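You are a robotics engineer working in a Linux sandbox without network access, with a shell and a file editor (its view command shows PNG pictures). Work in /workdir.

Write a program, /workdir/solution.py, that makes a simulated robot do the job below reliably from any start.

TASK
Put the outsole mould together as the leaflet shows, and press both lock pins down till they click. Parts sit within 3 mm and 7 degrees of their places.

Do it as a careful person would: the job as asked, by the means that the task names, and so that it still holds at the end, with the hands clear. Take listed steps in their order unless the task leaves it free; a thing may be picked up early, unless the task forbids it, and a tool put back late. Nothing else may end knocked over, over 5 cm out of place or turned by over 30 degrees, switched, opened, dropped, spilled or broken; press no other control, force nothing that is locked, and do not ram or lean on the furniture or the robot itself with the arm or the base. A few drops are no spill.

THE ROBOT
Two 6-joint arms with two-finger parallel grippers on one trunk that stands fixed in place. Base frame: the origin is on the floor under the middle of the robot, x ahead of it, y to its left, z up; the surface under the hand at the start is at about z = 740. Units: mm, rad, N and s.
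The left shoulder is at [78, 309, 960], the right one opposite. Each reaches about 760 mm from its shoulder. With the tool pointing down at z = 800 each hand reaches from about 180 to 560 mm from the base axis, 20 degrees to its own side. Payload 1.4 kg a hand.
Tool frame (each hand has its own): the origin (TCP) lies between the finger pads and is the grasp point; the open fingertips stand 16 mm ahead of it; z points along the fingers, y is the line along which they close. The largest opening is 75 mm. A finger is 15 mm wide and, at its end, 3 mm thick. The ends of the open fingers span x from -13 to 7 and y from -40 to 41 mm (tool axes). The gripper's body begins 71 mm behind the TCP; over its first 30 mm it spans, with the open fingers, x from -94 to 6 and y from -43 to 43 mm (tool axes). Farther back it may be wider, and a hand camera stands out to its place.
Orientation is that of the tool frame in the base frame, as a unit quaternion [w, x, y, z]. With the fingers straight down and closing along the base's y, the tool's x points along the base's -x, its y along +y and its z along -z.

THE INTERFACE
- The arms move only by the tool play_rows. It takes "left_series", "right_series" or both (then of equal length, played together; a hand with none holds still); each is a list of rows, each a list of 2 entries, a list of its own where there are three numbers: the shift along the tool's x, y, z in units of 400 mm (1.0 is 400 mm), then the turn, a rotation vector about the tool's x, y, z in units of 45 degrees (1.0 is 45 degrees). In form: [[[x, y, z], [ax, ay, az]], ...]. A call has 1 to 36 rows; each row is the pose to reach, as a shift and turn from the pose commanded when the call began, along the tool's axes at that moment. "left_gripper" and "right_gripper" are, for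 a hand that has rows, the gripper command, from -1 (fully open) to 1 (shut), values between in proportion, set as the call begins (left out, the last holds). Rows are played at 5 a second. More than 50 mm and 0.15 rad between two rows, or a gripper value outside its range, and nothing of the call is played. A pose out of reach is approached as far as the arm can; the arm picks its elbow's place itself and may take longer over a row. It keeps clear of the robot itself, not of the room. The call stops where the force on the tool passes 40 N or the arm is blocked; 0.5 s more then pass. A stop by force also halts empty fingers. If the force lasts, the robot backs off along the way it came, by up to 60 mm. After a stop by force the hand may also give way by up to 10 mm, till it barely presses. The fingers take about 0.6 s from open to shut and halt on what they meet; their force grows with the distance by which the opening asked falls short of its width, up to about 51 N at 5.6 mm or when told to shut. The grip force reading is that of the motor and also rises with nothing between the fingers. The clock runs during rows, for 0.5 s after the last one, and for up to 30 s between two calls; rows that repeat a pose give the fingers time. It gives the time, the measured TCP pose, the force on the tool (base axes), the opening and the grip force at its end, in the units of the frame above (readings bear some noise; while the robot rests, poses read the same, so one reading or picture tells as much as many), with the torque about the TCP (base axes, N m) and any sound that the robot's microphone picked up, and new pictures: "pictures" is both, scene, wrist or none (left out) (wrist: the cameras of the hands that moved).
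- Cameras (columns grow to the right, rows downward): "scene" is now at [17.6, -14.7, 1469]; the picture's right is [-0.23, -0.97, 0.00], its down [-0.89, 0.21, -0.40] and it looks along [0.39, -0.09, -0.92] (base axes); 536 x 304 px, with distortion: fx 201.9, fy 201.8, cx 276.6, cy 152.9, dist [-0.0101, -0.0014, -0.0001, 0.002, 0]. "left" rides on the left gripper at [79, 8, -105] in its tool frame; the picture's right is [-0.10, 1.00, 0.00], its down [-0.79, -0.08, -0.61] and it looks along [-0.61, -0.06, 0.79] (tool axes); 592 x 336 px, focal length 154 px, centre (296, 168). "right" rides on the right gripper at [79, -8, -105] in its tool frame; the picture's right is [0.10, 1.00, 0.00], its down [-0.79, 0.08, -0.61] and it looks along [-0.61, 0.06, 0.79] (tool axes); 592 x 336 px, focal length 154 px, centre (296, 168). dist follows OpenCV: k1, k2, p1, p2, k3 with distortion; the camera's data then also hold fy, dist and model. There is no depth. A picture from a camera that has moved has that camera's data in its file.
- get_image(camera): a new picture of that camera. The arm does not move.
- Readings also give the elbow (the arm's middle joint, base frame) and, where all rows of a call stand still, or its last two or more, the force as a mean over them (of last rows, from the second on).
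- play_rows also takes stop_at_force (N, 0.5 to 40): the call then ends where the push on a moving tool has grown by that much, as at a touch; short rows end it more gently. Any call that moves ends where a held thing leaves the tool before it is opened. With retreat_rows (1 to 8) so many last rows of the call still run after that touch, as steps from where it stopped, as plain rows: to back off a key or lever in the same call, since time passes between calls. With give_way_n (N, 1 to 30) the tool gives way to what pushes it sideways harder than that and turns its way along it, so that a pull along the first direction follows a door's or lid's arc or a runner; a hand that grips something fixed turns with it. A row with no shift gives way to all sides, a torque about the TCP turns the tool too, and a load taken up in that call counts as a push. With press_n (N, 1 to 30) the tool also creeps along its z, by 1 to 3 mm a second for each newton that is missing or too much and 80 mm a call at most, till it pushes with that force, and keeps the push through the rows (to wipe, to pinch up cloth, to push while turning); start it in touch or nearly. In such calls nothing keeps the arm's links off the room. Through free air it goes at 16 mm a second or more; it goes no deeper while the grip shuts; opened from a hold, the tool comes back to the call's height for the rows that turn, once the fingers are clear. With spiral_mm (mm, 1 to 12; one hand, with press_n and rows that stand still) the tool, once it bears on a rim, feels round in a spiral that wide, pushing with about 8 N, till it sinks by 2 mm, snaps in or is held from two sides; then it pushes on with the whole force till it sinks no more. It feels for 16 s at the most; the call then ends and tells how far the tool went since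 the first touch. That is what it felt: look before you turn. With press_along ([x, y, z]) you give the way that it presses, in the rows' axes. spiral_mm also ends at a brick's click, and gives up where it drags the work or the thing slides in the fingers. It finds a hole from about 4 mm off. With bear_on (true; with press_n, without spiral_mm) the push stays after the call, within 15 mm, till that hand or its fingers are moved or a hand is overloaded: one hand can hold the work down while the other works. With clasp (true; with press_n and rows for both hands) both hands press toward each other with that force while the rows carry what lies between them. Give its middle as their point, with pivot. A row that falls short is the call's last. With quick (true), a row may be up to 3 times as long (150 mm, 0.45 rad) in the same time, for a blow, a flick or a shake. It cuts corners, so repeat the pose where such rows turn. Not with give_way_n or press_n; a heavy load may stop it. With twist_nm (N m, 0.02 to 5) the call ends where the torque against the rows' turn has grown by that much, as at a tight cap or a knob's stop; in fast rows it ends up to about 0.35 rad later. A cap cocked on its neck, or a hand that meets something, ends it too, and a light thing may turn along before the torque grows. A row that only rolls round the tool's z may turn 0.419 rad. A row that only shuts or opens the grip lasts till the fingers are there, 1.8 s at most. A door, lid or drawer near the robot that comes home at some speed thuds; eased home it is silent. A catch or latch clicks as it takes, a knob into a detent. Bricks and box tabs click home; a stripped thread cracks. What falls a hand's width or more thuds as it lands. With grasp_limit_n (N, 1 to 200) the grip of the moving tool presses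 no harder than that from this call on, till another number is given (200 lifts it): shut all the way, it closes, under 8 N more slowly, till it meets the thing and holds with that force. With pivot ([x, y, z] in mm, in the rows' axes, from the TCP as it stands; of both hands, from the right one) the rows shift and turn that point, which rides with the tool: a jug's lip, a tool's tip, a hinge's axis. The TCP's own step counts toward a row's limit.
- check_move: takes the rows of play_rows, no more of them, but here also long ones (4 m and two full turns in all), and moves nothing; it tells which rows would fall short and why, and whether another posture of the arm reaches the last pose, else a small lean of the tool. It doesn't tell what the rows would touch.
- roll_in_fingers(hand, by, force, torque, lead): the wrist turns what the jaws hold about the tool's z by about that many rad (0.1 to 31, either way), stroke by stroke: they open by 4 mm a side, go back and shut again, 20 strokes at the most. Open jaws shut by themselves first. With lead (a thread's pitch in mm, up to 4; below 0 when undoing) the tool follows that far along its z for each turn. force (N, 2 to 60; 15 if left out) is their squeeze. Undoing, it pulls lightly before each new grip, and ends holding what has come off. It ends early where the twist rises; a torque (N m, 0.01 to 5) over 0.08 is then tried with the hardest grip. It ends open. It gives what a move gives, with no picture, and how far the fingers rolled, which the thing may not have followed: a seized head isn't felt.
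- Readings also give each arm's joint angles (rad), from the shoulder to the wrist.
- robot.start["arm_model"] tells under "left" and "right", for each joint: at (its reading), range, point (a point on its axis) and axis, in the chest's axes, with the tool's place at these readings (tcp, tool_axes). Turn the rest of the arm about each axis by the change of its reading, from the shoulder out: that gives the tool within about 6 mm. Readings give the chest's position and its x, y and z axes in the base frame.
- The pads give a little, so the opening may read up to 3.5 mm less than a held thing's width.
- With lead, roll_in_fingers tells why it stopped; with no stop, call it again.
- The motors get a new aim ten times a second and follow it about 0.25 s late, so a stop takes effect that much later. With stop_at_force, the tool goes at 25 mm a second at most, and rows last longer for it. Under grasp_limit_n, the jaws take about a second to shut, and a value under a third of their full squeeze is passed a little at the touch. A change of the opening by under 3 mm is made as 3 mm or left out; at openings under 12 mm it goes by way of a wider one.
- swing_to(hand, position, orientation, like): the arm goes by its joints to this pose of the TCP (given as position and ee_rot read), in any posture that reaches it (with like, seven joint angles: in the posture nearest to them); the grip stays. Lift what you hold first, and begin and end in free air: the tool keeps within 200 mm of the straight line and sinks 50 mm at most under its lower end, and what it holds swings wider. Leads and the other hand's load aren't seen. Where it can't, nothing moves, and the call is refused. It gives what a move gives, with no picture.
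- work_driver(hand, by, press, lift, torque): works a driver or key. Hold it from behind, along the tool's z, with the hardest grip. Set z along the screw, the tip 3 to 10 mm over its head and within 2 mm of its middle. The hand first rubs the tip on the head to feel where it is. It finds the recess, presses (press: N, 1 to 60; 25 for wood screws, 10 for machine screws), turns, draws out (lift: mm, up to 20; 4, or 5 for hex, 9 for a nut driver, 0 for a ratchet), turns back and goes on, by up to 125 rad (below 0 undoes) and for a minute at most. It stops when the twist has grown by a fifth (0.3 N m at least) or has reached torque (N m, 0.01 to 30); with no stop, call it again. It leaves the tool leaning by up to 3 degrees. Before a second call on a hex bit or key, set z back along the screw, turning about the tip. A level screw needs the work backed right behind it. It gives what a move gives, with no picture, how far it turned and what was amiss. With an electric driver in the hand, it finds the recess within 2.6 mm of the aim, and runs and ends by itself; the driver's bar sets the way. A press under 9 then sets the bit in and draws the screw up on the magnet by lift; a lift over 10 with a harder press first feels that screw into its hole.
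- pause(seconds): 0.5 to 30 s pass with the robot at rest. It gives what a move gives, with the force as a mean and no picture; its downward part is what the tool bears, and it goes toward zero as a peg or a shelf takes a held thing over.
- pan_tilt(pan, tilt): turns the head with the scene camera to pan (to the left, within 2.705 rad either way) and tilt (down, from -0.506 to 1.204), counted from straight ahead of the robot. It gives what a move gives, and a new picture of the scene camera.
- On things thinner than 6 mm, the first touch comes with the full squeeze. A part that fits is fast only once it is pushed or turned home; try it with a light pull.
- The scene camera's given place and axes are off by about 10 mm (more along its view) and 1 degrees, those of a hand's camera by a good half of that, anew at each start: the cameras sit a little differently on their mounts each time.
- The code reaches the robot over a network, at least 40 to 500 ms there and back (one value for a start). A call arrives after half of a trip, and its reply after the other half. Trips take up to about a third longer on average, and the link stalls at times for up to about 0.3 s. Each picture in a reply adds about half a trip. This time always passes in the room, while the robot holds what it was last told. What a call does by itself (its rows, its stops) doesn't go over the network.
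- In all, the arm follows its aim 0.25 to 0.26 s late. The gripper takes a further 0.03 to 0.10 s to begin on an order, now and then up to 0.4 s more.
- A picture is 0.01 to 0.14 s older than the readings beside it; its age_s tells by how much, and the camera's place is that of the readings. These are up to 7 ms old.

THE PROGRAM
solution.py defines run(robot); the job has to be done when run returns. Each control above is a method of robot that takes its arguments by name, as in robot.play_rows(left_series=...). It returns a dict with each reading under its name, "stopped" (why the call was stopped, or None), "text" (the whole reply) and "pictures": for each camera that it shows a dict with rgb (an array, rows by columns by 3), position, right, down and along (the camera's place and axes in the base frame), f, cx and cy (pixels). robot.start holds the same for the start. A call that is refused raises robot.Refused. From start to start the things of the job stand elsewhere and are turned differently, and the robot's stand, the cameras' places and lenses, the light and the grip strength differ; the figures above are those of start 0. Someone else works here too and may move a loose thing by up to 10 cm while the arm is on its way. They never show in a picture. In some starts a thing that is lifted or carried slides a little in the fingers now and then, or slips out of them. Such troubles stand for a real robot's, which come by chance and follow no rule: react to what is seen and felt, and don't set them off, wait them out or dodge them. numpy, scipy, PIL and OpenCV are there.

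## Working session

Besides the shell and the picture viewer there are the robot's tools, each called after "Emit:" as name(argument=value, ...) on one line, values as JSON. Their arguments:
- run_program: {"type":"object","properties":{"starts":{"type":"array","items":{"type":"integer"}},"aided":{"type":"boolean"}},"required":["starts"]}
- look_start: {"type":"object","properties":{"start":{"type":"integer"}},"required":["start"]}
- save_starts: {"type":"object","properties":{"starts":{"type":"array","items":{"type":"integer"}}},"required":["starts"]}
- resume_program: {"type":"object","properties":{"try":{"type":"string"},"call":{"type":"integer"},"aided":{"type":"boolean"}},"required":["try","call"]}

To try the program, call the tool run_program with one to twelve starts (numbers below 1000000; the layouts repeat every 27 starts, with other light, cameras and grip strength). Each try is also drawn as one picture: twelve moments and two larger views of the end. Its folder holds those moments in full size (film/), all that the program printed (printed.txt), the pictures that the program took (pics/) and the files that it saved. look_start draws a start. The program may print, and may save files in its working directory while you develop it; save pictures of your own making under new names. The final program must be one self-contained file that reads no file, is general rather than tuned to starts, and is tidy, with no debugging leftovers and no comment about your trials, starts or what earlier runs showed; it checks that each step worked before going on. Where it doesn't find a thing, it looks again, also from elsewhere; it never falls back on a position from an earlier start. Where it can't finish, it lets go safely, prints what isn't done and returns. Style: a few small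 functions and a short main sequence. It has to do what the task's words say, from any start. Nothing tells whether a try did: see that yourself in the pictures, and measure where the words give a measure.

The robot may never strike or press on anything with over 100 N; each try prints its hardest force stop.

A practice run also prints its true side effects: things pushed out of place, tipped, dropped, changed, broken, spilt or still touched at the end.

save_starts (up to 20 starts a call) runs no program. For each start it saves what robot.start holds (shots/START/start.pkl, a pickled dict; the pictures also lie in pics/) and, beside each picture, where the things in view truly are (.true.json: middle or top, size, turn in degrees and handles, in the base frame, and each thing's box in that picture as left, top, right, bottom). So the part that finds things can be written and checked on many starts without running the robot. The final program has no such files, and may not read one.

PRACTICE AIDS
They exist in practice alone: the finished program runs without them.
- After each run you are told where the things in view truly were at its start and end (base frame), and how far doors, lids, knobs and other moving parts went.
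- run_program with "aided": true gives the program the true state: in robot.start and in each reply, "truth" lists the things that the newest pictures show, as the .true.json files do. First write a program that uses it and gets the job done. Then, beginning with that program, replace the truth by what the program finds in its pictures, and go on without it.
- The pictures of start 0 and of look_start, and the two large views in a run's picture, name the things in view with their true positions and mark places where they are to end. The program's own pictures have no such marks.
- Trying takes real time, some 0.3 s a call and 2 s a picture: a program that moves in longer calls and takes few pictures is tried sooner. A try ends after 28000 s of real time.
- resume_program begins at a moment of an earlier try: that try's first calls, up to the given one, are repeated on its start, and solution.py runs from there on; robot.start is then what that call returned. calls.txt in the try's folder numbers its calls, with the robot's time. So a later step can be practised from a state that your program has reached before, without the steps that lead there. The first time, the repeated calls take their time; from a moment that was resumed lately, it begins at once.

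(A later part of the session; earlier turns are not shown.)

```bash
cd /workdir && cat src/50_arm.py src/60_cell.py
```

```text
# ---------------------------------------------------------------- moving an arm

STICKING = np.array([4, 16, 13, 10, 7, 5]) / 1000
STIFFNESS = np.array([80, 80, 80, 10, 10, 10]) * 1000
LEVERS = np.array([450, 450, 350, 240, 170, 100])
OPEN, EMPTY = 75, 1.5
FINGERTIP = np.array([7, 0, 16])


class Arm(ArmModel):
    """Moves an arm in its joints' terms, leading each joint by what its friction holds back."""

    def __init__(self, robot, name):
        super().__init__(name, robot.start)
        self.robot, self.aim, self.heard = robot, self.angles, ''
        self.leads = np.array([-STICKING, STICKING])
        self.rest = np.array([0.6 * self.side, 0, 0.3, 1.2, 0, 0])

    def solve(self, tools):
        """The joint readings at which the tool truly has these poses."""
        angles = joint_angles(inverse(self.root()) @ tools)
        return angles - self.bias(angles if angles.ndim == 1 else self.angles)

    def bearing(self, point):
        """The heading from the shoulder to a point."""
        return math.atan2(*(point - self.root()[:3, 3])[1::-1])

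    def nearest(self, tool):
        return np.clip(self.solve(tool), JOINT_LOW + 0.03, JOINT_HIGH - 0.03)

    def strain(self, tools):
        """How awkward these poses are for the arm; infinite where they are out of reach."""
        angles = self.solve(tools)
        room = np.minimum(angles - JOINT_LOW, JOINT_HIGH - angles)
        stretch = np.maximum(-0.3 - angles[..., 2], 0) / 0.25
        cost = (0.1 / np.maximum(room, 0.01)).sum(-1) + 0.7 * np.square(angles[..., 4:]).sum(-1) + stretch ** 2
        return np.where(room.min(-1) > 0.07, cost, np.inf)

    def play(self, aims, width=None, **options):
        """Plays rows through these joint aims."""
        aims = [aim for start, end in zip([self.aim, *aims], aims) for aim in self.sweep(start, end)]
        while len(aims) > 36:
            self.play(aims[:36], width)
            aims = aims[36:]
        start = inverse(chain(self.aim)[0])
        steps = [start @ chain(aim)[0] for aim in aims]
        options[self.name + '_series'] = [[list(step[:3, 3] / 400), list(rotation_vector(step[:3, :3]) / (45 * DEG))]
                                          for step in steps]
        if width is not None:
            options[self.name + '_gripper'] = float(np.clip(1 - 2 * width / OPEN, -1, 1))
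        try:
            reply = self.robot.play_rows(**options)
        except self.robot.Refused as refusal:
            raise Trouble(f'the {self.name} arm refused a move: {refusal}') from None
        self.read(reply)
        self.heard += str(reply.get('heard', ''))
        self.aim = self.angles if reply['stopped'] else np.array(aims[-1])
        if reply['stopped'] or 'out of reach' in reply['text']:
            self.settle_aim()
            raise Trouble(f"the {self.name} arm fell short: {reply['stopped'] or 'out of reach'}")
        if self.load and self.width < EMPTY:
            raise Trouble(f'the {self.load.name} slipped out of the fingers')
        return reply

    def settle_aim(self):
        """Makes the pose at which the arm stands its commanded pose."""
        tool = self.shoulder @ chain(self.angles)[0]
        turn = np.roll(Rotation.from_matrix(tool[:3, :3]).as_quat(), 1)
        with contextlib.suppress(self.robot.Refused):
            reply = self.robot.swing_to(hand=self.name, position=list(tool[:3, 3]), orientation=list(turn))
            self.aim = self.angles
            self.read(reply)

    def sweep(self, start, end, step=35):
        """Joint aims that lead evenly from start to end."""
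        poses = [chain(angles)[0] for angles in np.linspace(start, end, 5)]
        twists = np.array([twist_between(a, b) for a, b in zip(poses, poses[1:])])
        count = 4 * max(norm(twists[:, :3], axis=1).max() / step, norm(twists[:, 3:], axis=1).max() / 0.12)
        return list(np.linspace(start, end, int(count) + 2)[1:])

    def line(self, start, end, step):
        """Joint aims that keep the tool on the straight line between two poses."""
        twist = twist_between(start, end)
        count = int(max(norm(twist[:3]) / step, norm(twist[3:]) / 0.07)) + 1
        return [self.nearest(nudged(start, twist * (k + 1) / count)) for k in range(count)]

    def loading(self, angles, force, point):
        """How far the aims must lead the joints for a point of the hand to exert this force."""
        push = force @ self.root()[:3, :3]
        return np.r_[push, np.cross(chain(angles)[0][:3, :3] @ point, push)] @ jacobian(angles) / STIFFNESS

    def led(self, path):
        """The aims that lead each joint along a path against its friction and the load, and the share of each lead."""
        def carrying(angles):
            return self.loading(angles, self.load.weight * UP, self.load.pose[:3, 3]) if self.load else 0

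        low, high = self.leads
        share, aims = np.clip((self.aim - self.angles - carrying(self.angles) - low) / (high - low), 0, 1), []
        for last, angles in zip([self.angles, *path], path):
            share = np.clip(share + (angles - last) * LEVERS, 0, 1)
            aims.append(angles + carrying(angles) + low + share * (high - low))
        return aims, share

    def follow(self, path, width=None):
        """Moves along a path through free air and learns the leads from what is missing at its end."""
        aims, share = self.led(path + path[-1:])
        self.play(aims, width)
        missing = path[-1] - self.angles
        if np.abs(missing).max() < 0.025:
            self.leads += 0.3 * np.clip(missing, -0.01, 0.01) * [share == 0, share == 1]
            self.leads = np.clip(self.leads, np.outer((-2, 0.1), STICKING), np.outer((-0.1, 2), STICKING))

    def glide(self, tool, step=8):
        self.follow(self.line(self.tool(), tool, step))

    def creep(self, tool, point, tolerance):
        """Brings a point of the hand to its place in a tool pose, against whatever drags at it."""
        self.glide(tool, 2)
        for _ in range(10):
            if norm((moved(tool, point) - moved(self.tool(), point)) * (1, 1, 0.3)) < tolerance:
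                break
            self.play([self.aim + 0.8 * (self.nearest(tool) - self.angles)] * 2)

    def urge(self, steps):
        """Goes through steps of (tool pose, force, rows), loading the joints so that the load or fingertip pushes thus."""
        path, loads, start, before = [], [], self.tool(), np.zeros(3)
        point = self.load.pose[:3, 3] if self.load else FINGERTIP
        for tool, force, rows in steps:
            for share in np.arange(1, rows + 1) / rows:
                path.append(self.nearest(nudged(start, twist_between(start, tool) * share)))
                loads.append(self.loading(path[-1], before + (force - before) * share, point))
            start, before = tool, force
        return self.play(list(np.add(self.led(path)[0], loads)))

    def grip(self, width):
        self.play([self.aim] * 5, width)

    def squeeze(self):
        """Shuts the fingers gently before it shuts them hard, as a blow can fling a tapering part away."""
        for limit, rows in ((15, 7), (200, 3)):
            self.play([self.aim] * rows, 0, grasp_limit_n=limit)


# ---------------------------------------------------------------- keeping clear of things

@functools.lru_cache(maxsize=None)
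def gripper_points(width):
    """Rows of a point on the hand, in the tool's frame, and the room that it needs."""
    points = []
    for z in (16, 13, 9, 4, -3, -11, -22, -34, -45, -56):
        back = np.interp(z, (-56, -34, 13, 16), (-55, -42.6, -12.8, -8))
        thick = np.interp(z, (-50, -11, 14), (24, 7.4, 3.1))
        room = np.interp(z, (-56, 13), (6, 1))
        for x in np.linspace(back, 7, int((7 - back) / 8) + 2):
            points += [(x, side * (width / 2 + y), z, room) for side in (-1, 1) for y in (0, thick)]
    points += [(x, y, z, 8) for x in np.linspace(-94, 6, 8) for y in np.linspace(-43, 43, 7) for z in (-71, -101)]
    points += [(x, y, -105, 24) for x in (25, 50, 79) for y in (-14, 14)]
    return np.array(points + [(-44, 0, -135, 50), (-44, 0, -175, 60)])


def clearance(points, room, things):
    """The least spare room between these points and the table or any of the things."""
    least = (points[..., 2] - room).min()
    room = np.broadcast_to(room, points.shape[:-1])
    for thing in things:
        local = moved(inverse(thing.pose), points)
        near = (np.abs(local - thing.middle) < thing.extent + room[..., None] + 25).all(-1)
        if near.any():
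            least = min(least, *((prism.distance(local[near]) - room[near]).min() for prism in thing.prisms))
    return least


def hand_clearance(tools, widths, things):
    points = np.vstack([gripper_points(round(width)) for width in widths])
    return clearance(np.array([moved(tool, points[:, :3]) for tool in tools]), points[:, 3], things)


# ---------------------------------------------------------------- looking and finding

LOOSE = {'green': ['heel', 'arch', 'ball', 'toe'], 'pale': ['frame', 'lid'], 'brown': ['stocked rack', 'filler'],
         'yellow': ['stamp', 'bush'], 'red': ['lock pin'], 'copper': ['vent'], 'steel': ['guide pin']}
SURVEY = [(-300, -80), (-400, -170), (-380, 100), (-200, 110), (-100, -170),
          (220, -140), (380, -50), (280, 110), (60, 90)]
ON_TABLE = np.array([3, 3, 0.2, 0.003, 0.003, 0.08])
IN_RACK = np.array([2, 2, 0.5, 0.01, 0.01, 0])
ON_A_PART = np.array([3, 3, 2.5, 0.12, 0.12, 0.08])


def looking(point, distance, yaw, pitch):
    """The tool's pose and the camera's place for a look at a point just beyond the fingers."""
    axes = hand_axes(yaw, pitch)
    eye = point - axes @ (-0.29, 0, 0.956) * distance
    return pose(eye - axes @ (79, 0, -105), axes), eye


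class Cell(World):
    """The robot at the table: it travels, looks and finds the parts."""

    def __init__(self, robot):
        super().__init__([Arm(robot, 'right'), Arm(robot, 'left')])
        self.arm, self.eyes, self.leads = self.arms[0], [], []
        self.missing = [*LOOSE['green'], *LOOSE['pale'], *LOOSE['brown'], 'stamp', 'lock pin', 'lock pin']
        self.fallen, self.suspects = set(), set()
        self.add('next workplace', pose((-645, 0, 0)), np.zeros(6))

    def named(self, name):
        return [thing for thing in self.things if thing.name == name]

    def standing(self, but=None):
        return [thing for thing in self.things if not thing.holder and thing is not but]

    def path_clearance(self, arm, path, width):
        tools = [arm.root() @ chain(angles + arm.bias(arm.angles))[0] for angles in path]
        least = min(hand_clearance(tools, {width, arm.width}, self.standing()), min(tool[2, 3] for tool in tools) - 50)
        if arm.load:
            points = np.array([moved(tool @ arm.load.pose, arm.load.corners[::3]) for tool in tools])
            least = min(least, clearance(points, np.array(3), self.standing()))
        return least

    def travel(self, arm, tool, width=None):
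        """Takes a hand to a pose, after the other hand has made room."""
        if arm is not self.arm:
            self.park(self.arm)
            self.arm = arm
        self.route(arm, tool, width)

    def route(self, arm, tool, width=None):
        """Goes up, across and down to a pose, no higher than is needed to keep clear of everything."""
        start, routes = arm.tool(), []
        for height, pull in itertools.product((0, 20, 45, 75, 110, 150), (0, 0.3, 0.7)):
            level = max(start[2, 3], tool[2, 3]) + height
            above = [raised(end, level - end[2, 3]) for end in (start, tool)]
            first, last = (arm.nearest(end) for end in above)
            middle = (first + last) / 2
            middle[1:4] += pull * (arm.rest - middle)[1:4]
            path = [first] + arm.sweep(first, middle, 12) + arm.sweep(middle, last, 12)
            routes.append((self.path_clearance(arm, path, width or arm.width), above, first, middle, last))
            if routes[-1][0] > 22:
                break
        room, above, first, middle, last = max(routes, key=lambda route: route[0] - route[1][0][2, 3] / 50)
        if room < 0:
            raise Trouble(f'the {arm.name} hand has no free way')
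        arm.follow([*arm.line(start, above[0], 20), first, *arm.sweep(first, middle), *arm.sweep(middle, last), last,
                    last, *arm.line(above[1], tool, 12)], width)

    def park(self, arm):
        if norm(arm.angles - arm.rest) > 0.1:
            self.route(arm, arm.tool(arm.rest))

    def picture(self, arm):
        reply = arm.play([arm.aim], pictures='wrist')
        self.age(arm)
        return View(arm, reply['pictures'][arm.name])

    def look(self, arm, view=None):
        """Takes a picture and fits to it all that is known and near."""
        view = view or self.picture(arm)
        things = [thing for thing in self.things if thing.prisms[0].tone
                  and norm(thing.where()[:3, 3] - view.camera[:3, 3]) < 300 + 2 * thing.extent[0]]
        view.shares = dict.fromkeys(self.things, -1)
        if things:
            shares, kept = self.observe(view, things, least=0.62)
            if not kept:
                self.doubt((arm, 'wobble'), 3 * ARM_ERRORS['wobble'])
                shares, _ = self.observe(view, things)
            view.shares.update(zip(things, shares))
        for thing, share in view.shares.items():
            if share > 0.5:
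                self.suspects.discard(thing)
            elif 0 <= share < 0.15:
                self.suspects.add(thing)
        return view

    def look_at(self, point, distance, arms=None):
        """Looks at a point from the best place near this distance, and not from where it did lately."""
        point, options = np.array(point, float), []
        for arm in arms or self.arms:
            for turn, pitch, farther in itertools.product((0, -25, 25, -55, 55), range(-30, 51, 10), (0, 40, 100, 180)):
                tool, eye = looking(point, distance + farther, arm.bearing(point) + turn * DEG, pitch * DEG)
                again = sum(norm(eye - before) < 60 and norm(point - aim) < 30 for before, aim in self.eyes[-12:])
                cost = farther / 50 + ((pitch + 10) / 35) ** 2 + (arm is not self.arm) + 2 * again
                options.append((cost + arm.strain(tool), arm, tool, eye))
        round_it = point + np.array([(0, 0, 0), (22, 0, -6), (-22, 0, -6), (0, 22, -6), (0, -22, -6)])
        others = [thing for thing in self.standing() if clearance(point[None] * (1, 1, 0) + 15 * UP, np.zeros(1), [thing]) > 0]
        options = [(cost + hidden(round_it, eye, others) @ (6, 1, 1, 1, 1), arm, tool, eye)
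                   for cost, arm, tool, eye in sorted(options, key=lambda option: option[0])[:120] if cost < np.inf]
        for _, arm, tool, eye in sorted(options, key=lambda option: option[0]):
            if hand_clearance([tool], {OPEN}, self.standing()) > 12:
                self.eyes.append((eye, point))
                self.travel(arm, tool, OPEN)
                return self.look(arm)
        raise Trouble('no hand can look there')

    @contextlib.contextmanager
    def watching(self, arm, point):
        """Has the other hand look at a point from the side for as long as this one works there."""
        watcher = arm.other

        def cost(tool):
            blocked = hand_clearance([tool], {0}, self.standing()) < 15
            return watcher.strain(tool) + 12 * (tool[:3, 1] @ arm.tool()[:3, 1]) ** 2 - 6 * tool[2, 2] + 100 * blocked

        try:
            for distance in (235, 290, 350):
                tools = [looking(point, distance, watcher.bearing(point) + turn * DEG, pitch * DEG)[0]
                         for turn in range(-40, 41, 10) for pitch in (30, 40, 50)]
                with contextlib.suppress(Trouble):
                    self.route(watcher, min(tools, key=cost), 0)
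                    break
            yield watcher
        finally:
            self.park(watcher)

    def find_mould(self, arm):
        """Finds the fixed base and learns the arm's errors from a few views of it."""
        for aside in (0, 60, -60):
            self.travel(arm, pose((-40 * arm.side + aside, -100, 240), hand_axes((90 - 15 * arm.side) * DEG, 15 * DEG)))
            view = self.picture(arm)
            if self.find_fingers(view) > 0.5 and self.find_base(view):
                break
        else:
            raise Trouble(f'the {arm.name} camera does not find the base')
        views = []
        for x, y, z, yaw, pitch in ((20, -100, 190, 15, 40), (100, -70, 150, -15, 20), (110, -130, 130, 55, 25),
                                    (40, -110, 120, 0, 30)):
            tool = pose((-arm.side * x, y, z), hand_axes((90 - arm.side * yaw) * DEG, pitch * DEG))
            if arm.strain(tool) < np.inf:
                self.travel(arm, tool)
                views.append(self.picture(arm))
                self.observe(views[-1], [self.base, None])
        return views

    def find_leaflet(self, views):
        turns = np.arange(-24, 25) * DEG
        score, foot = views[0].search('leaflet foot', pose((0, 160, 0)), (0, 160), 160, turns, [self.base], views[1:])[0]
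        if score < 0.1:
            raise Trouble('the leaflet is not to be seen')
        self.add('leaflet', foot @ pose(axes=rot_x(75 * DEG)), np.zeros(6))

    def get_ready(self):
        """Finds the mould with each hand, what stands in the way, and the parts."""
        right, left = self.arms
        self.park(left)
        views = self.find_mould(right)
        self.add('robot', right.root() @ inverse(right.shoulder), np.zeros(6))
        self.find_leaflet(views + self.find_mould(left))
        self.survey(self.missing)

    def recognise(self, view, names, spot, radius):
        """The name and pose of the part that fits best near the spot, if any does."""
        fits = [(1.05, None, None)]
        for name in set(names):
            for rest in rests(name)[:1 + (name in self.fallen)]:
                turns = [0] if name in ROUND and rest[2, 2] > 0.5 else np.arange(0, 360, 5) * DEG
                matches = view.search(name, pose(spot) @ rest, spot, radius, turns, self.standing())
                for _ in range(4):
                    if matches and matches[0][0] > 0.15:
                        score, where = matches[0]
                        thing = self.add(name, where, ON_A_PART if spot[2] else ON_TABLE)
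                        fits.append((min(0.25 + score / 2, 0.65) + self.observe(view, [thing], least=2)[0][0], name, where))
                        self.remove(thing)
                        matches = [match for match in matches if norm(twist_between(where, match[1])[3:]) > 0.6]
        return max(fits, key=lambda fit: fit[0])[1:]

    def forget(self, thing):
        """Counts a part as missing, to be looked for first where it was."""
        self.note(moved(thing.where(), thing.middle)[:2], [thing.name], 300 if thing.extent[0] > 100 else 160)
        self.missing.append(thing.name)
        self.remove(thing)

    def note(self, spot, names, distance):
        self.leads.append({'spot': spot, 'names': names, 'distance': distance, 'looks': 0})

    def stock_rack(self, view, where):
        """Expects the small parts in the rack's seats; the rack counts as found only if the bush is seen there."""
        things = [self.add('rack', where, ON_TABLE)]
        self.observe(view, things)
        for name, seats in RACK_SEATS.items():
            depth = 20 if name == 'guide pin' else 7
            things += [self.add(name, things[0].pose @ pose((x, 0, RACK_TOP - depth)), IN_RACK) for x in seats]
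        if self.observe(view, self.named('bush'))[0][0] < 0.45:
            self.missing.append('stocked rack')
            for thing in things:
                self.remove(thing)

    def ground(self, view, spot):
        """The point on top of a thing, or on the table, on which a part lies that appears at this spot."""
        for height in range(LID_TOP, 0, -1):
            point = np.c_[view.shadow(np.array([(*spot, 8)]), height + 8), height]
            if clearance(point - 0.5 * UP, np.zeros(1), self.standing()) < 0:
                return point[0]
        return np.r_[spot, 0]

    def follow_blobs(self, view, aim):
        """Recognises the missing things that are near enough in this view, and notes the rest for a closer look."""
        for tone, kinds in LOOSE.items():
            blobs = view.blobs(tone, self.standing()) if set(kinds) & set(self.missing) else []
            for area, spot in sorted(blobs, key=lambda blob: -blob[0]):
                names = [name for name in kinds if (name in self.missing or tone == 'green')
                         and 0.25 < area / cv2.contourArea(np.float32(SHAPES[name][0].outline)) < 12]
                if clearance(np.array([(*spot, 9)]), np.array(8), self.standing()) < 0:
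                    names = [name for name in names if name in self.fallen]
                if not set(names) & set(self.missing):
                    continue
                large = area > 2500 and tone != 'green'
                ground = self.ground(view, spot) if set(names) & self.fallen else np.r_[spot, 0]
                spot = ground[:2]
                near = norm(ground - view.camera[:3, 3]) < (380 if large else 230) or norm(spot - aim) < 25
                name, where = self.recognise(view, names, ground, 60 if large else 16) if near else (None, None)
                if name in self.missing:
                    self.missing.remove(name)
                    if name == 'stocked rack':
                        self.stock_rack(view, where)
                    else:
                        self.observe(view, [self.add(name, where, ON_A_PART if ground[2] else ON_TABLE)])
                if (not name or name in self.missing) and all(norm(spot - lead['spot']) > 25 for lead in self.leads):
                    self.note(spot, names, 300 if large else 160)

    def survey(self, wanted):
        """Looks over the table until none of the wanted parts is missing; tells whether that came about."""
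        spots = list(SURVEY)
        while set(wanted) & set(self.missing):
            leads = [lead for lead in self.leads if lead['looks'] < 3 and set(lead['names']) & set(self.missing) & set(wanted)
                     and (lead['distance'] > 200 or self.named('rack'))
                     and all(norm(lead['spot'] - moved(thing.pose, thing.middle)[:2]) > 20 for thing in self.standing())]
            if leads:
                lead = min(leads, key=lambda lead: 1000 * lead['looks'] + norm(lead['spot'] - self.arm.tool()[:2, 3]))
                lead['looks'] += 1
                spot, distance = lead['spot'], lead['distance']
            elif spots:
                spot, distance = np.array(spots.pop(0)), 280
            else:
                break
            try:
                self.follow_blobs(self.look_at((*spot, 12), distance), spot)
            except Trouble:
                continue
        self.leads = []
        return not set(wanted) & set(self.missing)
```

```bash
cd /workdir && cat src/70_plan.py src/90_main.py dev/hook.py
```

```text
# ---------------------------------------------------------------- choosing a grip

FINGER_CORNERS = np.array([(7, 0, 16), (-8, 0, 16), (-12.8, 0, 13), (-42.6, 0, -34)])
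HANDLES = {'heel': (0, 1), 'lid': (1,), 'lock pin': (0, 1)}
PAD = np.array([0, 0, 12])
ROD_PADS = ((1, 0, 13), (-4, 0, 12), (-1, 0, 9.5), (-7, 0, 13.5), (4, 0, 13.5))
Grips = collections.namedtuple('Grips', 'tools widths costs')
Hold = collections.namedtuple('Hold', 'cost arm grip width opening start goal seat')


def closing_lines(prism):
    """Middle, heading, width and cost of the lines along which the fingers meet two opposite faces."""
    loops = [prism.outline] + [hole for hole in prism.holes if np.ptp(hole) > 30]
    starts, ends = np.vstack(loops), np.vstack([np.roll(loop, -1, 0) for loop in loops])
    moments = cv2.moments(np.float32(prism.outline))
    centre = np.array([moments['m10'], moments['m01']]) / moments['m00']
    for yaw, offset in itertools.product(np.arange(0, 180, 5) * DEG, (0, -4, 4, -10, 10, -18, 18, -26, 26)):
        ahead, across = rot_z(yaw)[:2, :2].T
        before, after = (starts - centre) @ ahead - offset, (ends - centre) @ ahead - offset
        k = (before > 0) != (after > 0)
        points = starts[k] + (ends - starts)[k] * (before[k] / (before - after)[k])[:, None]
        slants = np.arcsin(np.abs(unit((ends - starts)[k]) @ across)) / DEG
        order = np.argsort(points @ across)
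        for first, second in {(0, 1), (len(order) - 2, len(order) - 1), (0, len(order) - 1)} if k.any() else ():
            pair = order[[first, second]]
            middle, width = points[pair].mean(0), norm(np.diff(points[pair], axis=0))
            if slants[pair].max() < 16 and width < 64:
                yield middle, yaw, width, np.square(slants[pair] / 10).sum() + norm(middle - centre) / 15


@functools.lru_cache(maxsize=None)
def grips(name):
    """All the ways to hold a part, as poses of the tool in its frame."""
    found = []
    for prism in [SHAPES[name][k] for k in HANDLES.get(name, (0,))]:
        lines = [((0, 0), 0, 2 * prism.outline[0, 0], 0)] if name in ROUND else closing_lines(prism)
        overlaps = [overlap for overlap in (6.5, 8.3, 10.5, 14, 18) if overlap < prism.top - prism.bottom - 1.5][-3:]
        for (middle, yaw, width, cost), pitch in itertools.product(lines, np.arange(-45, 56, 5) * DEG):
            for turn, overlap in itertools.product((0,) if name in ROUND else (0, math.pi), overlaps):
                axes = hand_axes(yaw + turn, pitch)
                corners = FINGER_CORNERS @ axes.T
                place = np.r_[middle - (axes @ (-1, 0, 16 - overlap / 2))[:2], prism.top - overlap - corners[:, 2].min()]
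                found.append((pose(place, axes), width, cost + 15 / overlap))
        if name in ROUND:
            heights = np.arange(max((prism.bottom + prism.top) / 2, prism.top - 12), prism.bottom + 5, -12)
            for pitch, pad in itertools.product(np.arange(40, 141, 5) * DEG, ROD_PADS):
                for axes, height in itertools.product((hand_axes(0, pitch), hand_axes(0, -pitch)), heights):
                    cost = 2 + pad[2] / 5 + (SHAPES[name][0].top - height) / 30
                    found.append((pose(UP * height - axes @ pad, axes), lines[0][2], cost))
    return Grips(*(np.array(column) for column in zip(*found)))


class Site:
    """What it costs each arm to hold a thing at one place, for each grip and each stance that it allows.

    A round part allows any turn about its axis. A lying rod may also be taken askew, as the pads swivel
    it into line. Collisions are looked for only when a stance is about to be chosen.
    """

    def __init__(self, cell, thing, where, seat=None):
        self.arms, self.grips, self.seat = cell.arms, grips(thing.name), seat
        self.obstacles, self.checked = cell.standing(but=thing) + [Thing(thing.name, where)], set()
        spins = np.arange(0, 360, 15) * DEG if thing.name in ROUND else [0]
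        self.tools = np.array([where @ pose(axes=rot_z(spin)) for spin in spins]) @ self.grips.tools[:, None]
        lying = abs(where[2, 2]) < 0.3
        swivels = np.array([0, -20, 20, -40, 40] if lying and where is thing.pose else [0]) * DEG
        self.tools = np.hstack([swivelled(self.tools, swivel) for swivel in swivels])
        swivel, width = np.abs(np.repeat(swivels, len(spins))), self.grips.widths[:, None]
        self.openings = width / np.cos(swivel) + 18 * np.tan(swivel) + (6 if seat else 12)
        pitch = np.arctan2(-self.tools[..., 2, 0], -self.tools[..., 2, 2]) / DEG
        tilt = np.abs(self.tools[..., 2, 1])
        usable = (tilt < (0.55 if lying else 0.15)) & (np.abs(pitch - 5) < 62) & ((swivel == 0) | (width < 12))
        if seat and seat.name == 'lock pin':
            usable &= pitch > 0
        awkward = (pitch / 30) ** 2 + (tilt / 0.2) ** 2 + 3 * (swivel > 0) + (swivel / 0.35) ** 2
        self.costs = np.full((len(self.arms), *usable.shape), np.inf)
        for costs, arm in zip(self.costs, self.arms):
            above = raised(self.tools[usable], 10 + (seat.entry if seat else 15))
            costs[usable] = np.maximum(arm.strain(self.tools[usable]), arm.strain(above)) + awkward[usable]
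        self.least = self.costs.min(2)

    def stance(self, arm, grip):
        """The thing's pose as it lies in the fingers in the best stance, and the opening that this takes."""
        best = self.costs[arm, grip].argmin()
        return self.tools[grip, best] @ inverse(self.grips.tools[grip]), self.openings[grip, best]

    def is_free(self, arm, grip):
        best = self.costs[arm, grip].argmin()
        if (grip, best) not in self.checked:
            self.checked.add((grip, best))
            tools = [raised(self.tools[grip, best], height) for height in (0, 10, 20, 35)]
            if hand_clearance(tools, {self.openings[grip, best]}, self.obstacles) < 0:
                self.costs[:, grip, best] = np.inf
                self.least[:, grip] = self.costs[:, grip].min(1)
        return self.costs[arm, grip, best] < np.inf

    def cheapest(self, onward):
        """The free arm and grip that cost least here and onward, and that cost."""
        while True:
            costs = self.least + onward
            arm, grip = np.unravel_index(costs.argmin(), costs.shape)
            if costs[arm, grip] == np.inf or self.is_free(arm, grip):
                return arm, grip, costs[arm, grip]


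def swivelled(tools, angle):
    """The tool poses turned about the upright line through their pads."""
    pads, turned = tools[..., :3, 3] + tools[..., :3, :3] @ PAD, pose(axes=rot_z(angle)) @ tools
    turned[..., :3, 3] += pads - pads @ rot_z(angle).T
    return turned


def first_hold(start, stopovers, goal):
    """The first hold on the cheapest way from start to goal by two stopovers at most, or None."""
    sites = [goal, *stopovers]
    while True:
        holding = np.array([site.least for site in sites])
        left, onward = np.r_[0, np.full(len(stopovers), np.inf)], []
        for _ in range(3 if stopovers else 1):
            onward.append(holding + start.grips.costs + left[:, None, None])
            left = np.minimum(left, (holding + onward[-1].min(0)).min((1, 2)) + 1)
        here, holds = start, []
        for costs in reversed(onward):
            arm, grip, cost = here.cheapest(costs.min(0))
            there = sites[costs[:, arm, grip].argmin()]
            if cost == np.inf and here is start:
                return None
            if cost == np.inf or not there.is_free(arm, grip):
                break
            pick_up, opening = here.stance(arm, grip)
            holds.append(Hold(cost, start.arms[arm], start.grips.tools[grip], start.grips.widths[grip], opening,
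                              pick_up, there.stance(arm, grip)[0], there.seat))
            here = there
            if here is goal:
                return holds[0]


def free_spots(cell, thing, rest):
    """Poses in which the thing could be put down on the table, resting thus and with room round it."""
    for x, y, turn in itertools.product(range(-280, 281, 70), (-220, -165, -110, -40), np.arange(0, 360, 30) * DEG):
        where = pose((x, y, 0), rot_z(turn)) @ rest
        corners = moved(where, thing.corners)
        if turn and thing.name in ROUND and rest[2, 2] > 0.5 or corners[:, 1].min() < -255:
            continue
        if clearance(corners * (1, 1, 0) + 20 * UP, np.array(19), cell.standing(thing)) > 0:
            yield where


# ---------------------------------------------------------------- the job

LOCKS = [seat for seat in SEATS if seat.name == 'lock pin']


def assemble(cell):
    cell.get_ready()
    for seat in SEATS:
        cell.fit(seat)
    cell.mend()
    for seat in LOCKS:
        cell.lock(seat)
    cell.mend()


def run(robot):
    cell = Fitter(robot)
    try:
        assemble(cell)
    except Trouble as trouble:
        unfitted = [seat.name for seat in SEATS if seat not in cell.fitted]
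        print(f'Not finished, as {trouble}. Not in place: {", ".join(unfitted) or "nothing"}. '
              f'Lock pins not pressed home: {len(LOCKS) - len(cell.locked)}.')
        with contextlib.suppress(Trouble):
            cell.recover()
    with contextlib.suppress(Trouble):
        cell.park(cell.arm)


# ======== development harness
import builtins, pickle, sys, time, traceback
np.set_printoptions(precision=2, suppress=True, linewidth=200)
_out = open('out.txt', 'w')
LOG = []
import re
def dbg(*a): builtins.print(f'[{len(LOG)}]', re.sub(r'(?<=[\[ ]) +','',' '.join(map(str,a))), file=_out, flush=True)
KEYS=set()
class Tap:
    def __init__(s, robot): s._r = robot; s.start = robot.start; s.Refused = robot.Refused; s.last = robot.start
    def __getattr__(s, name):
        f = getattr(s._r, name)
        def call(**kw):
            try: o = f(**kw)
            except s.Refused as e:
                LOG.append((name, kw, {'refused': str(e)})); dbg('REFUSED', name, e); raise
            LOG.append((name, kw, o)); s.last = o
            if o.get('stopped'): dbg('STOPPED', o['stopped'][:150])
            for line in o['text'].split('\n'):
                if name!='check_move' and re.search('heard|reach',line): dbg('SOUND',line[:150])
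            return o
        return call
NAMES={'heel tread plate':'heel','arch tread plate':'arch','ball tread plate':'ball','toe tread plate':'toe','size stamp':'stamp','heel filler':'filler','mould frame':'frame','mould lid':'lid','guide pin':'guide pin','air vent':'vent','pouring bush':'bush','lock pin':'lock pin'}
TAP=[]
def all_truth():
    for o in [TAP[0].start]+[l[2] for l in LOG]:
        t=o.get('truth') or []
        yield from (t['things'] if isinstance(t,dict) else t)
BASE=[]
def base_centre():
    if BASE: return BASE[0]
    for t in all_truth():
        if t['name']=='pouring bush': return np.array([t['centre'][0]+104,t['centre'][1]-324.7,740])
def truth_of(thing):
    B=base_centre(); m=moved(thing.where(),thing.middle)
    if B is None: return ''
    t=TAP[0].last.get('truth') or []
    c=[(rot_z(90*DEG)@(t['centre']-B),t) for t in (t['things'] if isinstance(t,dict) else t) if NAMES.get(t['name'])==thing.name]
    if not c: return ''
    p,t=min(c,key=lambda x:norm(x[0]-m)); return f"true err {np.round(m-p,1)} yaw {t['yaw']+90:.0f} tilt {t['tilt']}"
def show(thing):
    w=thing.where(); return f"{thing.name} {np.round(w[:3,3],1)} yaw {heading(w)/DEG:.1f} up {np.round(w[:2,2]/DEG,1)} {truth_of(thing)}"
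def drawview(world,view,things,scale=2,gain=1.2):
    im=cv2.resize(np.clip(view.rgb[...,::-1]*gain,0,255).astype(np.uint8),None,fx=scale,fy=scale,interpolation=cv2.INTER_CUBIC)
    for t in things:
        rows,tones=world.visible_edges(view,t) if t.prisms[0].tone else ([],0)
        if t.name=='leaflet':
            for x,y in view.pixels(moved(t.pose,t.corners[len(t.corners)//2:])): cv2.circle(im,(int(x*scale),int(y*scale)),1,(255,0,0),-1)
        if not len(rows): continue
        px=view.pixels(rows[:,0]); r,n,o,c,s=world.measure(view,t,world.covariance,0)
        for (x,y),oo,cc in zip(px,o,c):
            cv2.circle(im,(int(((x+.5)*scale-.5)*16),int(((y+.5)*scale-.5)*16)),12,(0,255,0) if cc>.3 and abs(oo)<1 else (0,0,255),-1,cv2.LINE_AA,4)
    return im
def wrap(cls,name):
    def deco(f):
        old=getattr(cls,name); setattr(cls,name,lambda s,*a,**k:f(old,s,*a,**k))
    return deco
@wrap(Cell,'look')
def _(old,s,arm,*a,**k):
    E={k:x.copy() for k,x in arm.errors.items()}; v=old(s,arm,*a,**k); E,arm.errors=arm.errors,E; T=arm.tool(); arm.errors=E; e=twist_between(T,arm.tool())
    dbg('look',arm.name[0],np.round(arm.tool()[:3,3]),'inn',np.round(e[:3],1),' '.join(f'{t.name[:3]}{g*100:.0f}' for t,g in v.shares.items() if g>=0),f'q3 {arm.angles[2]:.1f} |',rel(arm) if arm.load else rel(arm.other) if arm.other.load else '')
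    cv2.imwrite(f'o{len(LOG):04d}.jpg',drawview(s,v,s.things)); return v
@wrap(Cell,'recognise')
def _(old,s,view,names,spot,radius,*x):
    o2=s.observe; R=[]
    def obs(v,th,*a,**k): g=o2(v,th,*a,**k); R.append(f'{th[0].name}@{heading(th[0].pose)/DEG:.0f}:{g[0][0]:.2f}'); return g
    s.observe=obs
    try: n,w=old(s,view,names,spot,radius,*x)
    finally: del s.observe
    dbg('  recognise',np.round(spot),' '.join(sorted(R,key=lambda r:-float(r.split(':')[1]))[:3]),'->',n and show(Thing(n,w))); return n,w
SNAP={}
@wrap(Cell,'picture')
def _(old,s,arm):
    v=old(s,arm)
    SNAP[len(LOG)]=dict(arm=arm.name,cov=np.float32(s.covariance),things=[(t.name,t.pose.copy(),t.holder and t.holder.name) for t in s.things],
        arms={a.name:dict(errors={k:e.copy() for k,e in a.errors.items()},angles=a.angles,direction=a.direction,width=a.width,table_hue=a.table_hue,table_light=getattr(a,'table_light',None)) for a in s.arms})
    return v
_init=Trouble.__init__
def _tinit(s,*a): _init(s,*a); dbg('TROUBLE',*a)
Trouble.__init__=_tinit
def rel(arm):
    t=arm.load
    return f"{t.name} {np.round(t.where()[:3,3],1)} up {np.round(t.where()[:2,2]/DEG,1)} yaw {heading(t.where())/DEG:.1f} {truth_of(t).split(' yaw')[0][5:]}" if t else f"T {np.round(arm.tool()[:3,3],1)}"
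WATCH=[]
def watch():
    t=TAP[0].last.get('truth') or []; B=base_centre(); out=''
    for x in (t['things'] if isinstance(t,dict) else t) if WATCH else ():
        n=NAMES.get(x['name']); p=rot_z(90*DEG)@(x['centre']-B)
        if n in('vent','guide pin','lock pin') and p[2]>30 and abs(p[1])<40 and p[0]*WATCH[0]>0 and abs(p[0])<150:
            out+=f"{n[0].upper()}({p[0]:.0f},{p[1]:.0f},{p[2]-30*(n=='lock pin'):.0f})t{x['tilt']}"+(f"y{x['yaw']:.0f} " if n=='vent' else ' ')
    return out
def force(arm): return np.round(rot_z(90*DEG)@TAP[0].last[arm.name+'_wrist_force'],1)
@wrap(Arm,'glide')
def _(old,s,tool,*a,**k):
    r=old(s,tool,*a,**k); e=twist_between(tool,s.tool()); dbg('  glide err',np.round(e[:3],1),np.round(e[3:]/DEG,1),'F',force(s),rel(s)); return r
@wrap(Arm,'grip')
def _(old,s,w,**k):
    T=s.tool(); r=old(s,w,**k); dbg('  grip',round(w,1),'moved',np.round(s.tool()[:3,3]-T[:3,3],1),'w',s.width,rel(s),'leads',np.int32(s.leads.ravel()*1000)); return r
@wrap(Arm,'squeeze')
def _(old,s):
    T=s.tool(); old(s); dbg('  grip 0 moved',np.round(s.tool()[:3,3]-T[:3,3],1),'w',s.width,rel(s))
CHUNK=[0]
@wrap(Arm,'urge')
def _(old,s,steps,*a,**k):
    if CHUNK[0]:
        def play(aims,**kk):
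            del s.play
            for i in range(0,len(aims),CHUNK[0]):
                r=s.play(aims[i:i+CHUNK[0]],**kk); dbg('     .',i+CHUNK[0],'F',force(s),rel(s))
            return r
        s.play=play
    r=old(s,steps,*a,**k); e=twist_between(steps[-1][0],s.tool()); dbg('  urge  lag',np.round(e[:3],1),np.round(e[3:]/DEG,1),'F',force(s),rel(s),watch()); return r
KIN=[]
@wrap(Arm,'read')
def _(old,s,r):
    old(s,r); KIN.append((len(LOG),s.name,getattr(s,'aim',s.angles).copy(),s.angles.copy(),np.r_[r[s.name+'_wrist_force'],r[s.name+'_torque']],r.get(s.name+'_mean force'),r['t']))
def pitch_of(T): return round(math.atan2(-T[2,0],-T[2,2])/DEG)
def desc(h): return '-' if not h else f'{h.arm.name[0]} c{h.cost:.1f} w{h.width:.0f} p{pitch_of(h.start@h.grip)}/{pitch_of(h.goal@h.grip)} y{heading(-h.start@h.grip)/DEG:.0f}/{heading(-h.goal@h.grip)/DEG:.0f}'
def state(s):
    return dict(cov=s.covariance.copy(),things=[(t.name,t.pose.copy(),t.holder and t.holder.name) for t in s.things],arm=s.arm.name,missing=list(s.missing),fallen=set(s.fallen),origin=s.origin,base=base_centre(),
      locked=[SEATS.index(k) for k in s.locked],fitted=[(SEATS.index(k),s.things.index(t)) for k,t in s.fitted.items()],
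      arms={a.name:{k:v for k,v in pickle.loads(pickle.dumps({k:v for k,v in a.__dict__.items() if k not in('robot','load','other')})).items()} for a in s.arms})
def restore(robot,S):
    c=Fitter(robot); A={a.name:a for a in c.arms}
    for t in list(c.things): c.remove(t)
    for name,where,h in S['things']:
        t=c.add(name,where.copy(),np.zeros(6)); t.holder=A.get(h)
        if h: A[h].load=t
    c.locked={SEATS[i] for i in S.get('locked',())}; c.origin=S.get('origin')
    c.base=c.things[0]; c.covariance=S['cov']; c.arm=A[S['arm']]; c.missing=S['missing']; c.fallen=S.get('fallen',set()); BASE.extend([S['base']] if S.get('base') is not None else []); c.fitted={SEATS[i]:c.things[j] for i,j in S['fitted']}
    for h,d in S['arms'].items(): A[h].__dict__.update(d)
    if not c.named('robot'): c.add('robot',c.arms[0].root()@inverse(c.arms[0].shoulder),np.zeros(6))
    return c
CHECK={}
@wrap(Fitter,'fit')
def _(old,s,seat):
    CHECK[SEATS.index(seat)]=(len(LOG),state(s)); dbg('=====',SEATS.index(seat),seat.name,'t',TAP[0].last['t']); old(s,seat); dbg('===== done',show(s.fitted[seat]))
@wrap(Fitter,'plan')
def _(old,s,thing,seat):
    t0=time.time(); h=old(s,thing,seat)
    if not h: dbg('== no plan',show(thing)); return h
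    dbg('== plan',show(thing),'|',desc(h),f'o{h.opening:.0f} tilt{(h.start@h.grip)[2,1]:.2f}','->',h.seat and h.seat.name,np.round(h.goal[:3,3]),f'{time.time()-t0:.1f}s'); return h
@wrap(Fitter,'feel_in')
def _(old,s,arm,seat,goal,way,lean,aside):
    dbg('== feel',seat.name,np.round(way[:2],1),round(lean/DEG),aside,'goal',np.round(s.place_of(seat)[:3,3],1)); old(s,arm,seat,goal,way,lean,aside)
@wrap(Fitter,'sink')
def _(old,s,*a):
    r=old(s,*a); dbg('== sunk',r,np.round(a[0].load.where()[:3,3]-a[2][:3,3],1),truth_of(a[0].load)); return r
@wrap(Fitter,'check_load')
def _(old,s,arm,*a):
    p=arm.load.pose.copy(); old(s,arm,*a); e=twist_between(p,arm.load.pose)
    if norm(e[:3])>1.5 or norm(e[3:])>2*DEG: dbg('== slid',np.round(e[:3],1),np.round(e[3:]/DEG,1),rel(arm))
@wrap(Fitter,'drag')
def _(old,s,thing):
    CHECK['drag',len(LOG)]=(len(LOG),state(s)); dbg('== drag',show(thing)); old(s,thing); dbg('== dragged',show(thing))
@wrap(Fitter,'recover')
def _(old,s):
    dbg('== recover',s.arm.width); old(s)
@wrap(Fitter,'press')
def _(old,s,pin):
    CHECK['press',len(s.locked)]=(len(LOG),state(s)); WATCH[:]=[pin.pose[0,3]]; dbg('== press',show(pin)); r=old(s,pin); dbg('== pressed',r,show(pin),watch()); WATCH[:]=[]; return r
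@wrap(Fitter,'is_seated')
def _(old,s,thing,seat):
    r=old(s,thing,seat); dbg('== seated',r,show(thing)); return r
real_run=run
@wrap(Fitter,'steer')
def _(old,s,arm,*a):
    old(s,arm,*a); dbg('== steered',rel(arm),watch())
@wrap(Fitter,'thread')
def _(old,s,arm,seat,stance):
    WATCH[:]=[seat.place[0]]; CHECK['thread',SEATS.index(seat)]=(len(LOG),state(s)); dbg('== thread')
    try: old(s,arm,seat,stance); dbg('== caught',rel(arm),watch())
    finally: WATCH[:]=[]
@wrap(Arm,'creep')
def _(old,s,tool,point,tol):
    n=len(LOG); old(s,tool,point,tol); dbg('  creep',len(LOG)-n,np.round(moved(s.tool(),point)-moved(tool,point),1),force(s),watch())
@wrap(Fitter,'mend')
def _(old,s):
    CHECK['mend',len(s.locked)]=(len(LOG),state(s)); dbg('===== mend'); old(s)
def run(robot):
    tap = Tap(robot)
    TAP.append(tap)
    try: main(tap)
    except Exception:
        dbg(traceback.format_exc()[-700:]); builtins.print(traceback.format_exc()[-150:])
    finally: pickle.dump((dict(robot.start), LOG), open('log.pkl', 'wb')); pickle.dump(SNAP,open('snap.pkl','wb')); pickle.dump(KIN,open('kin.pkl','wb')); pickle.dump(CHECK,open('check.pkl','wb'))
```

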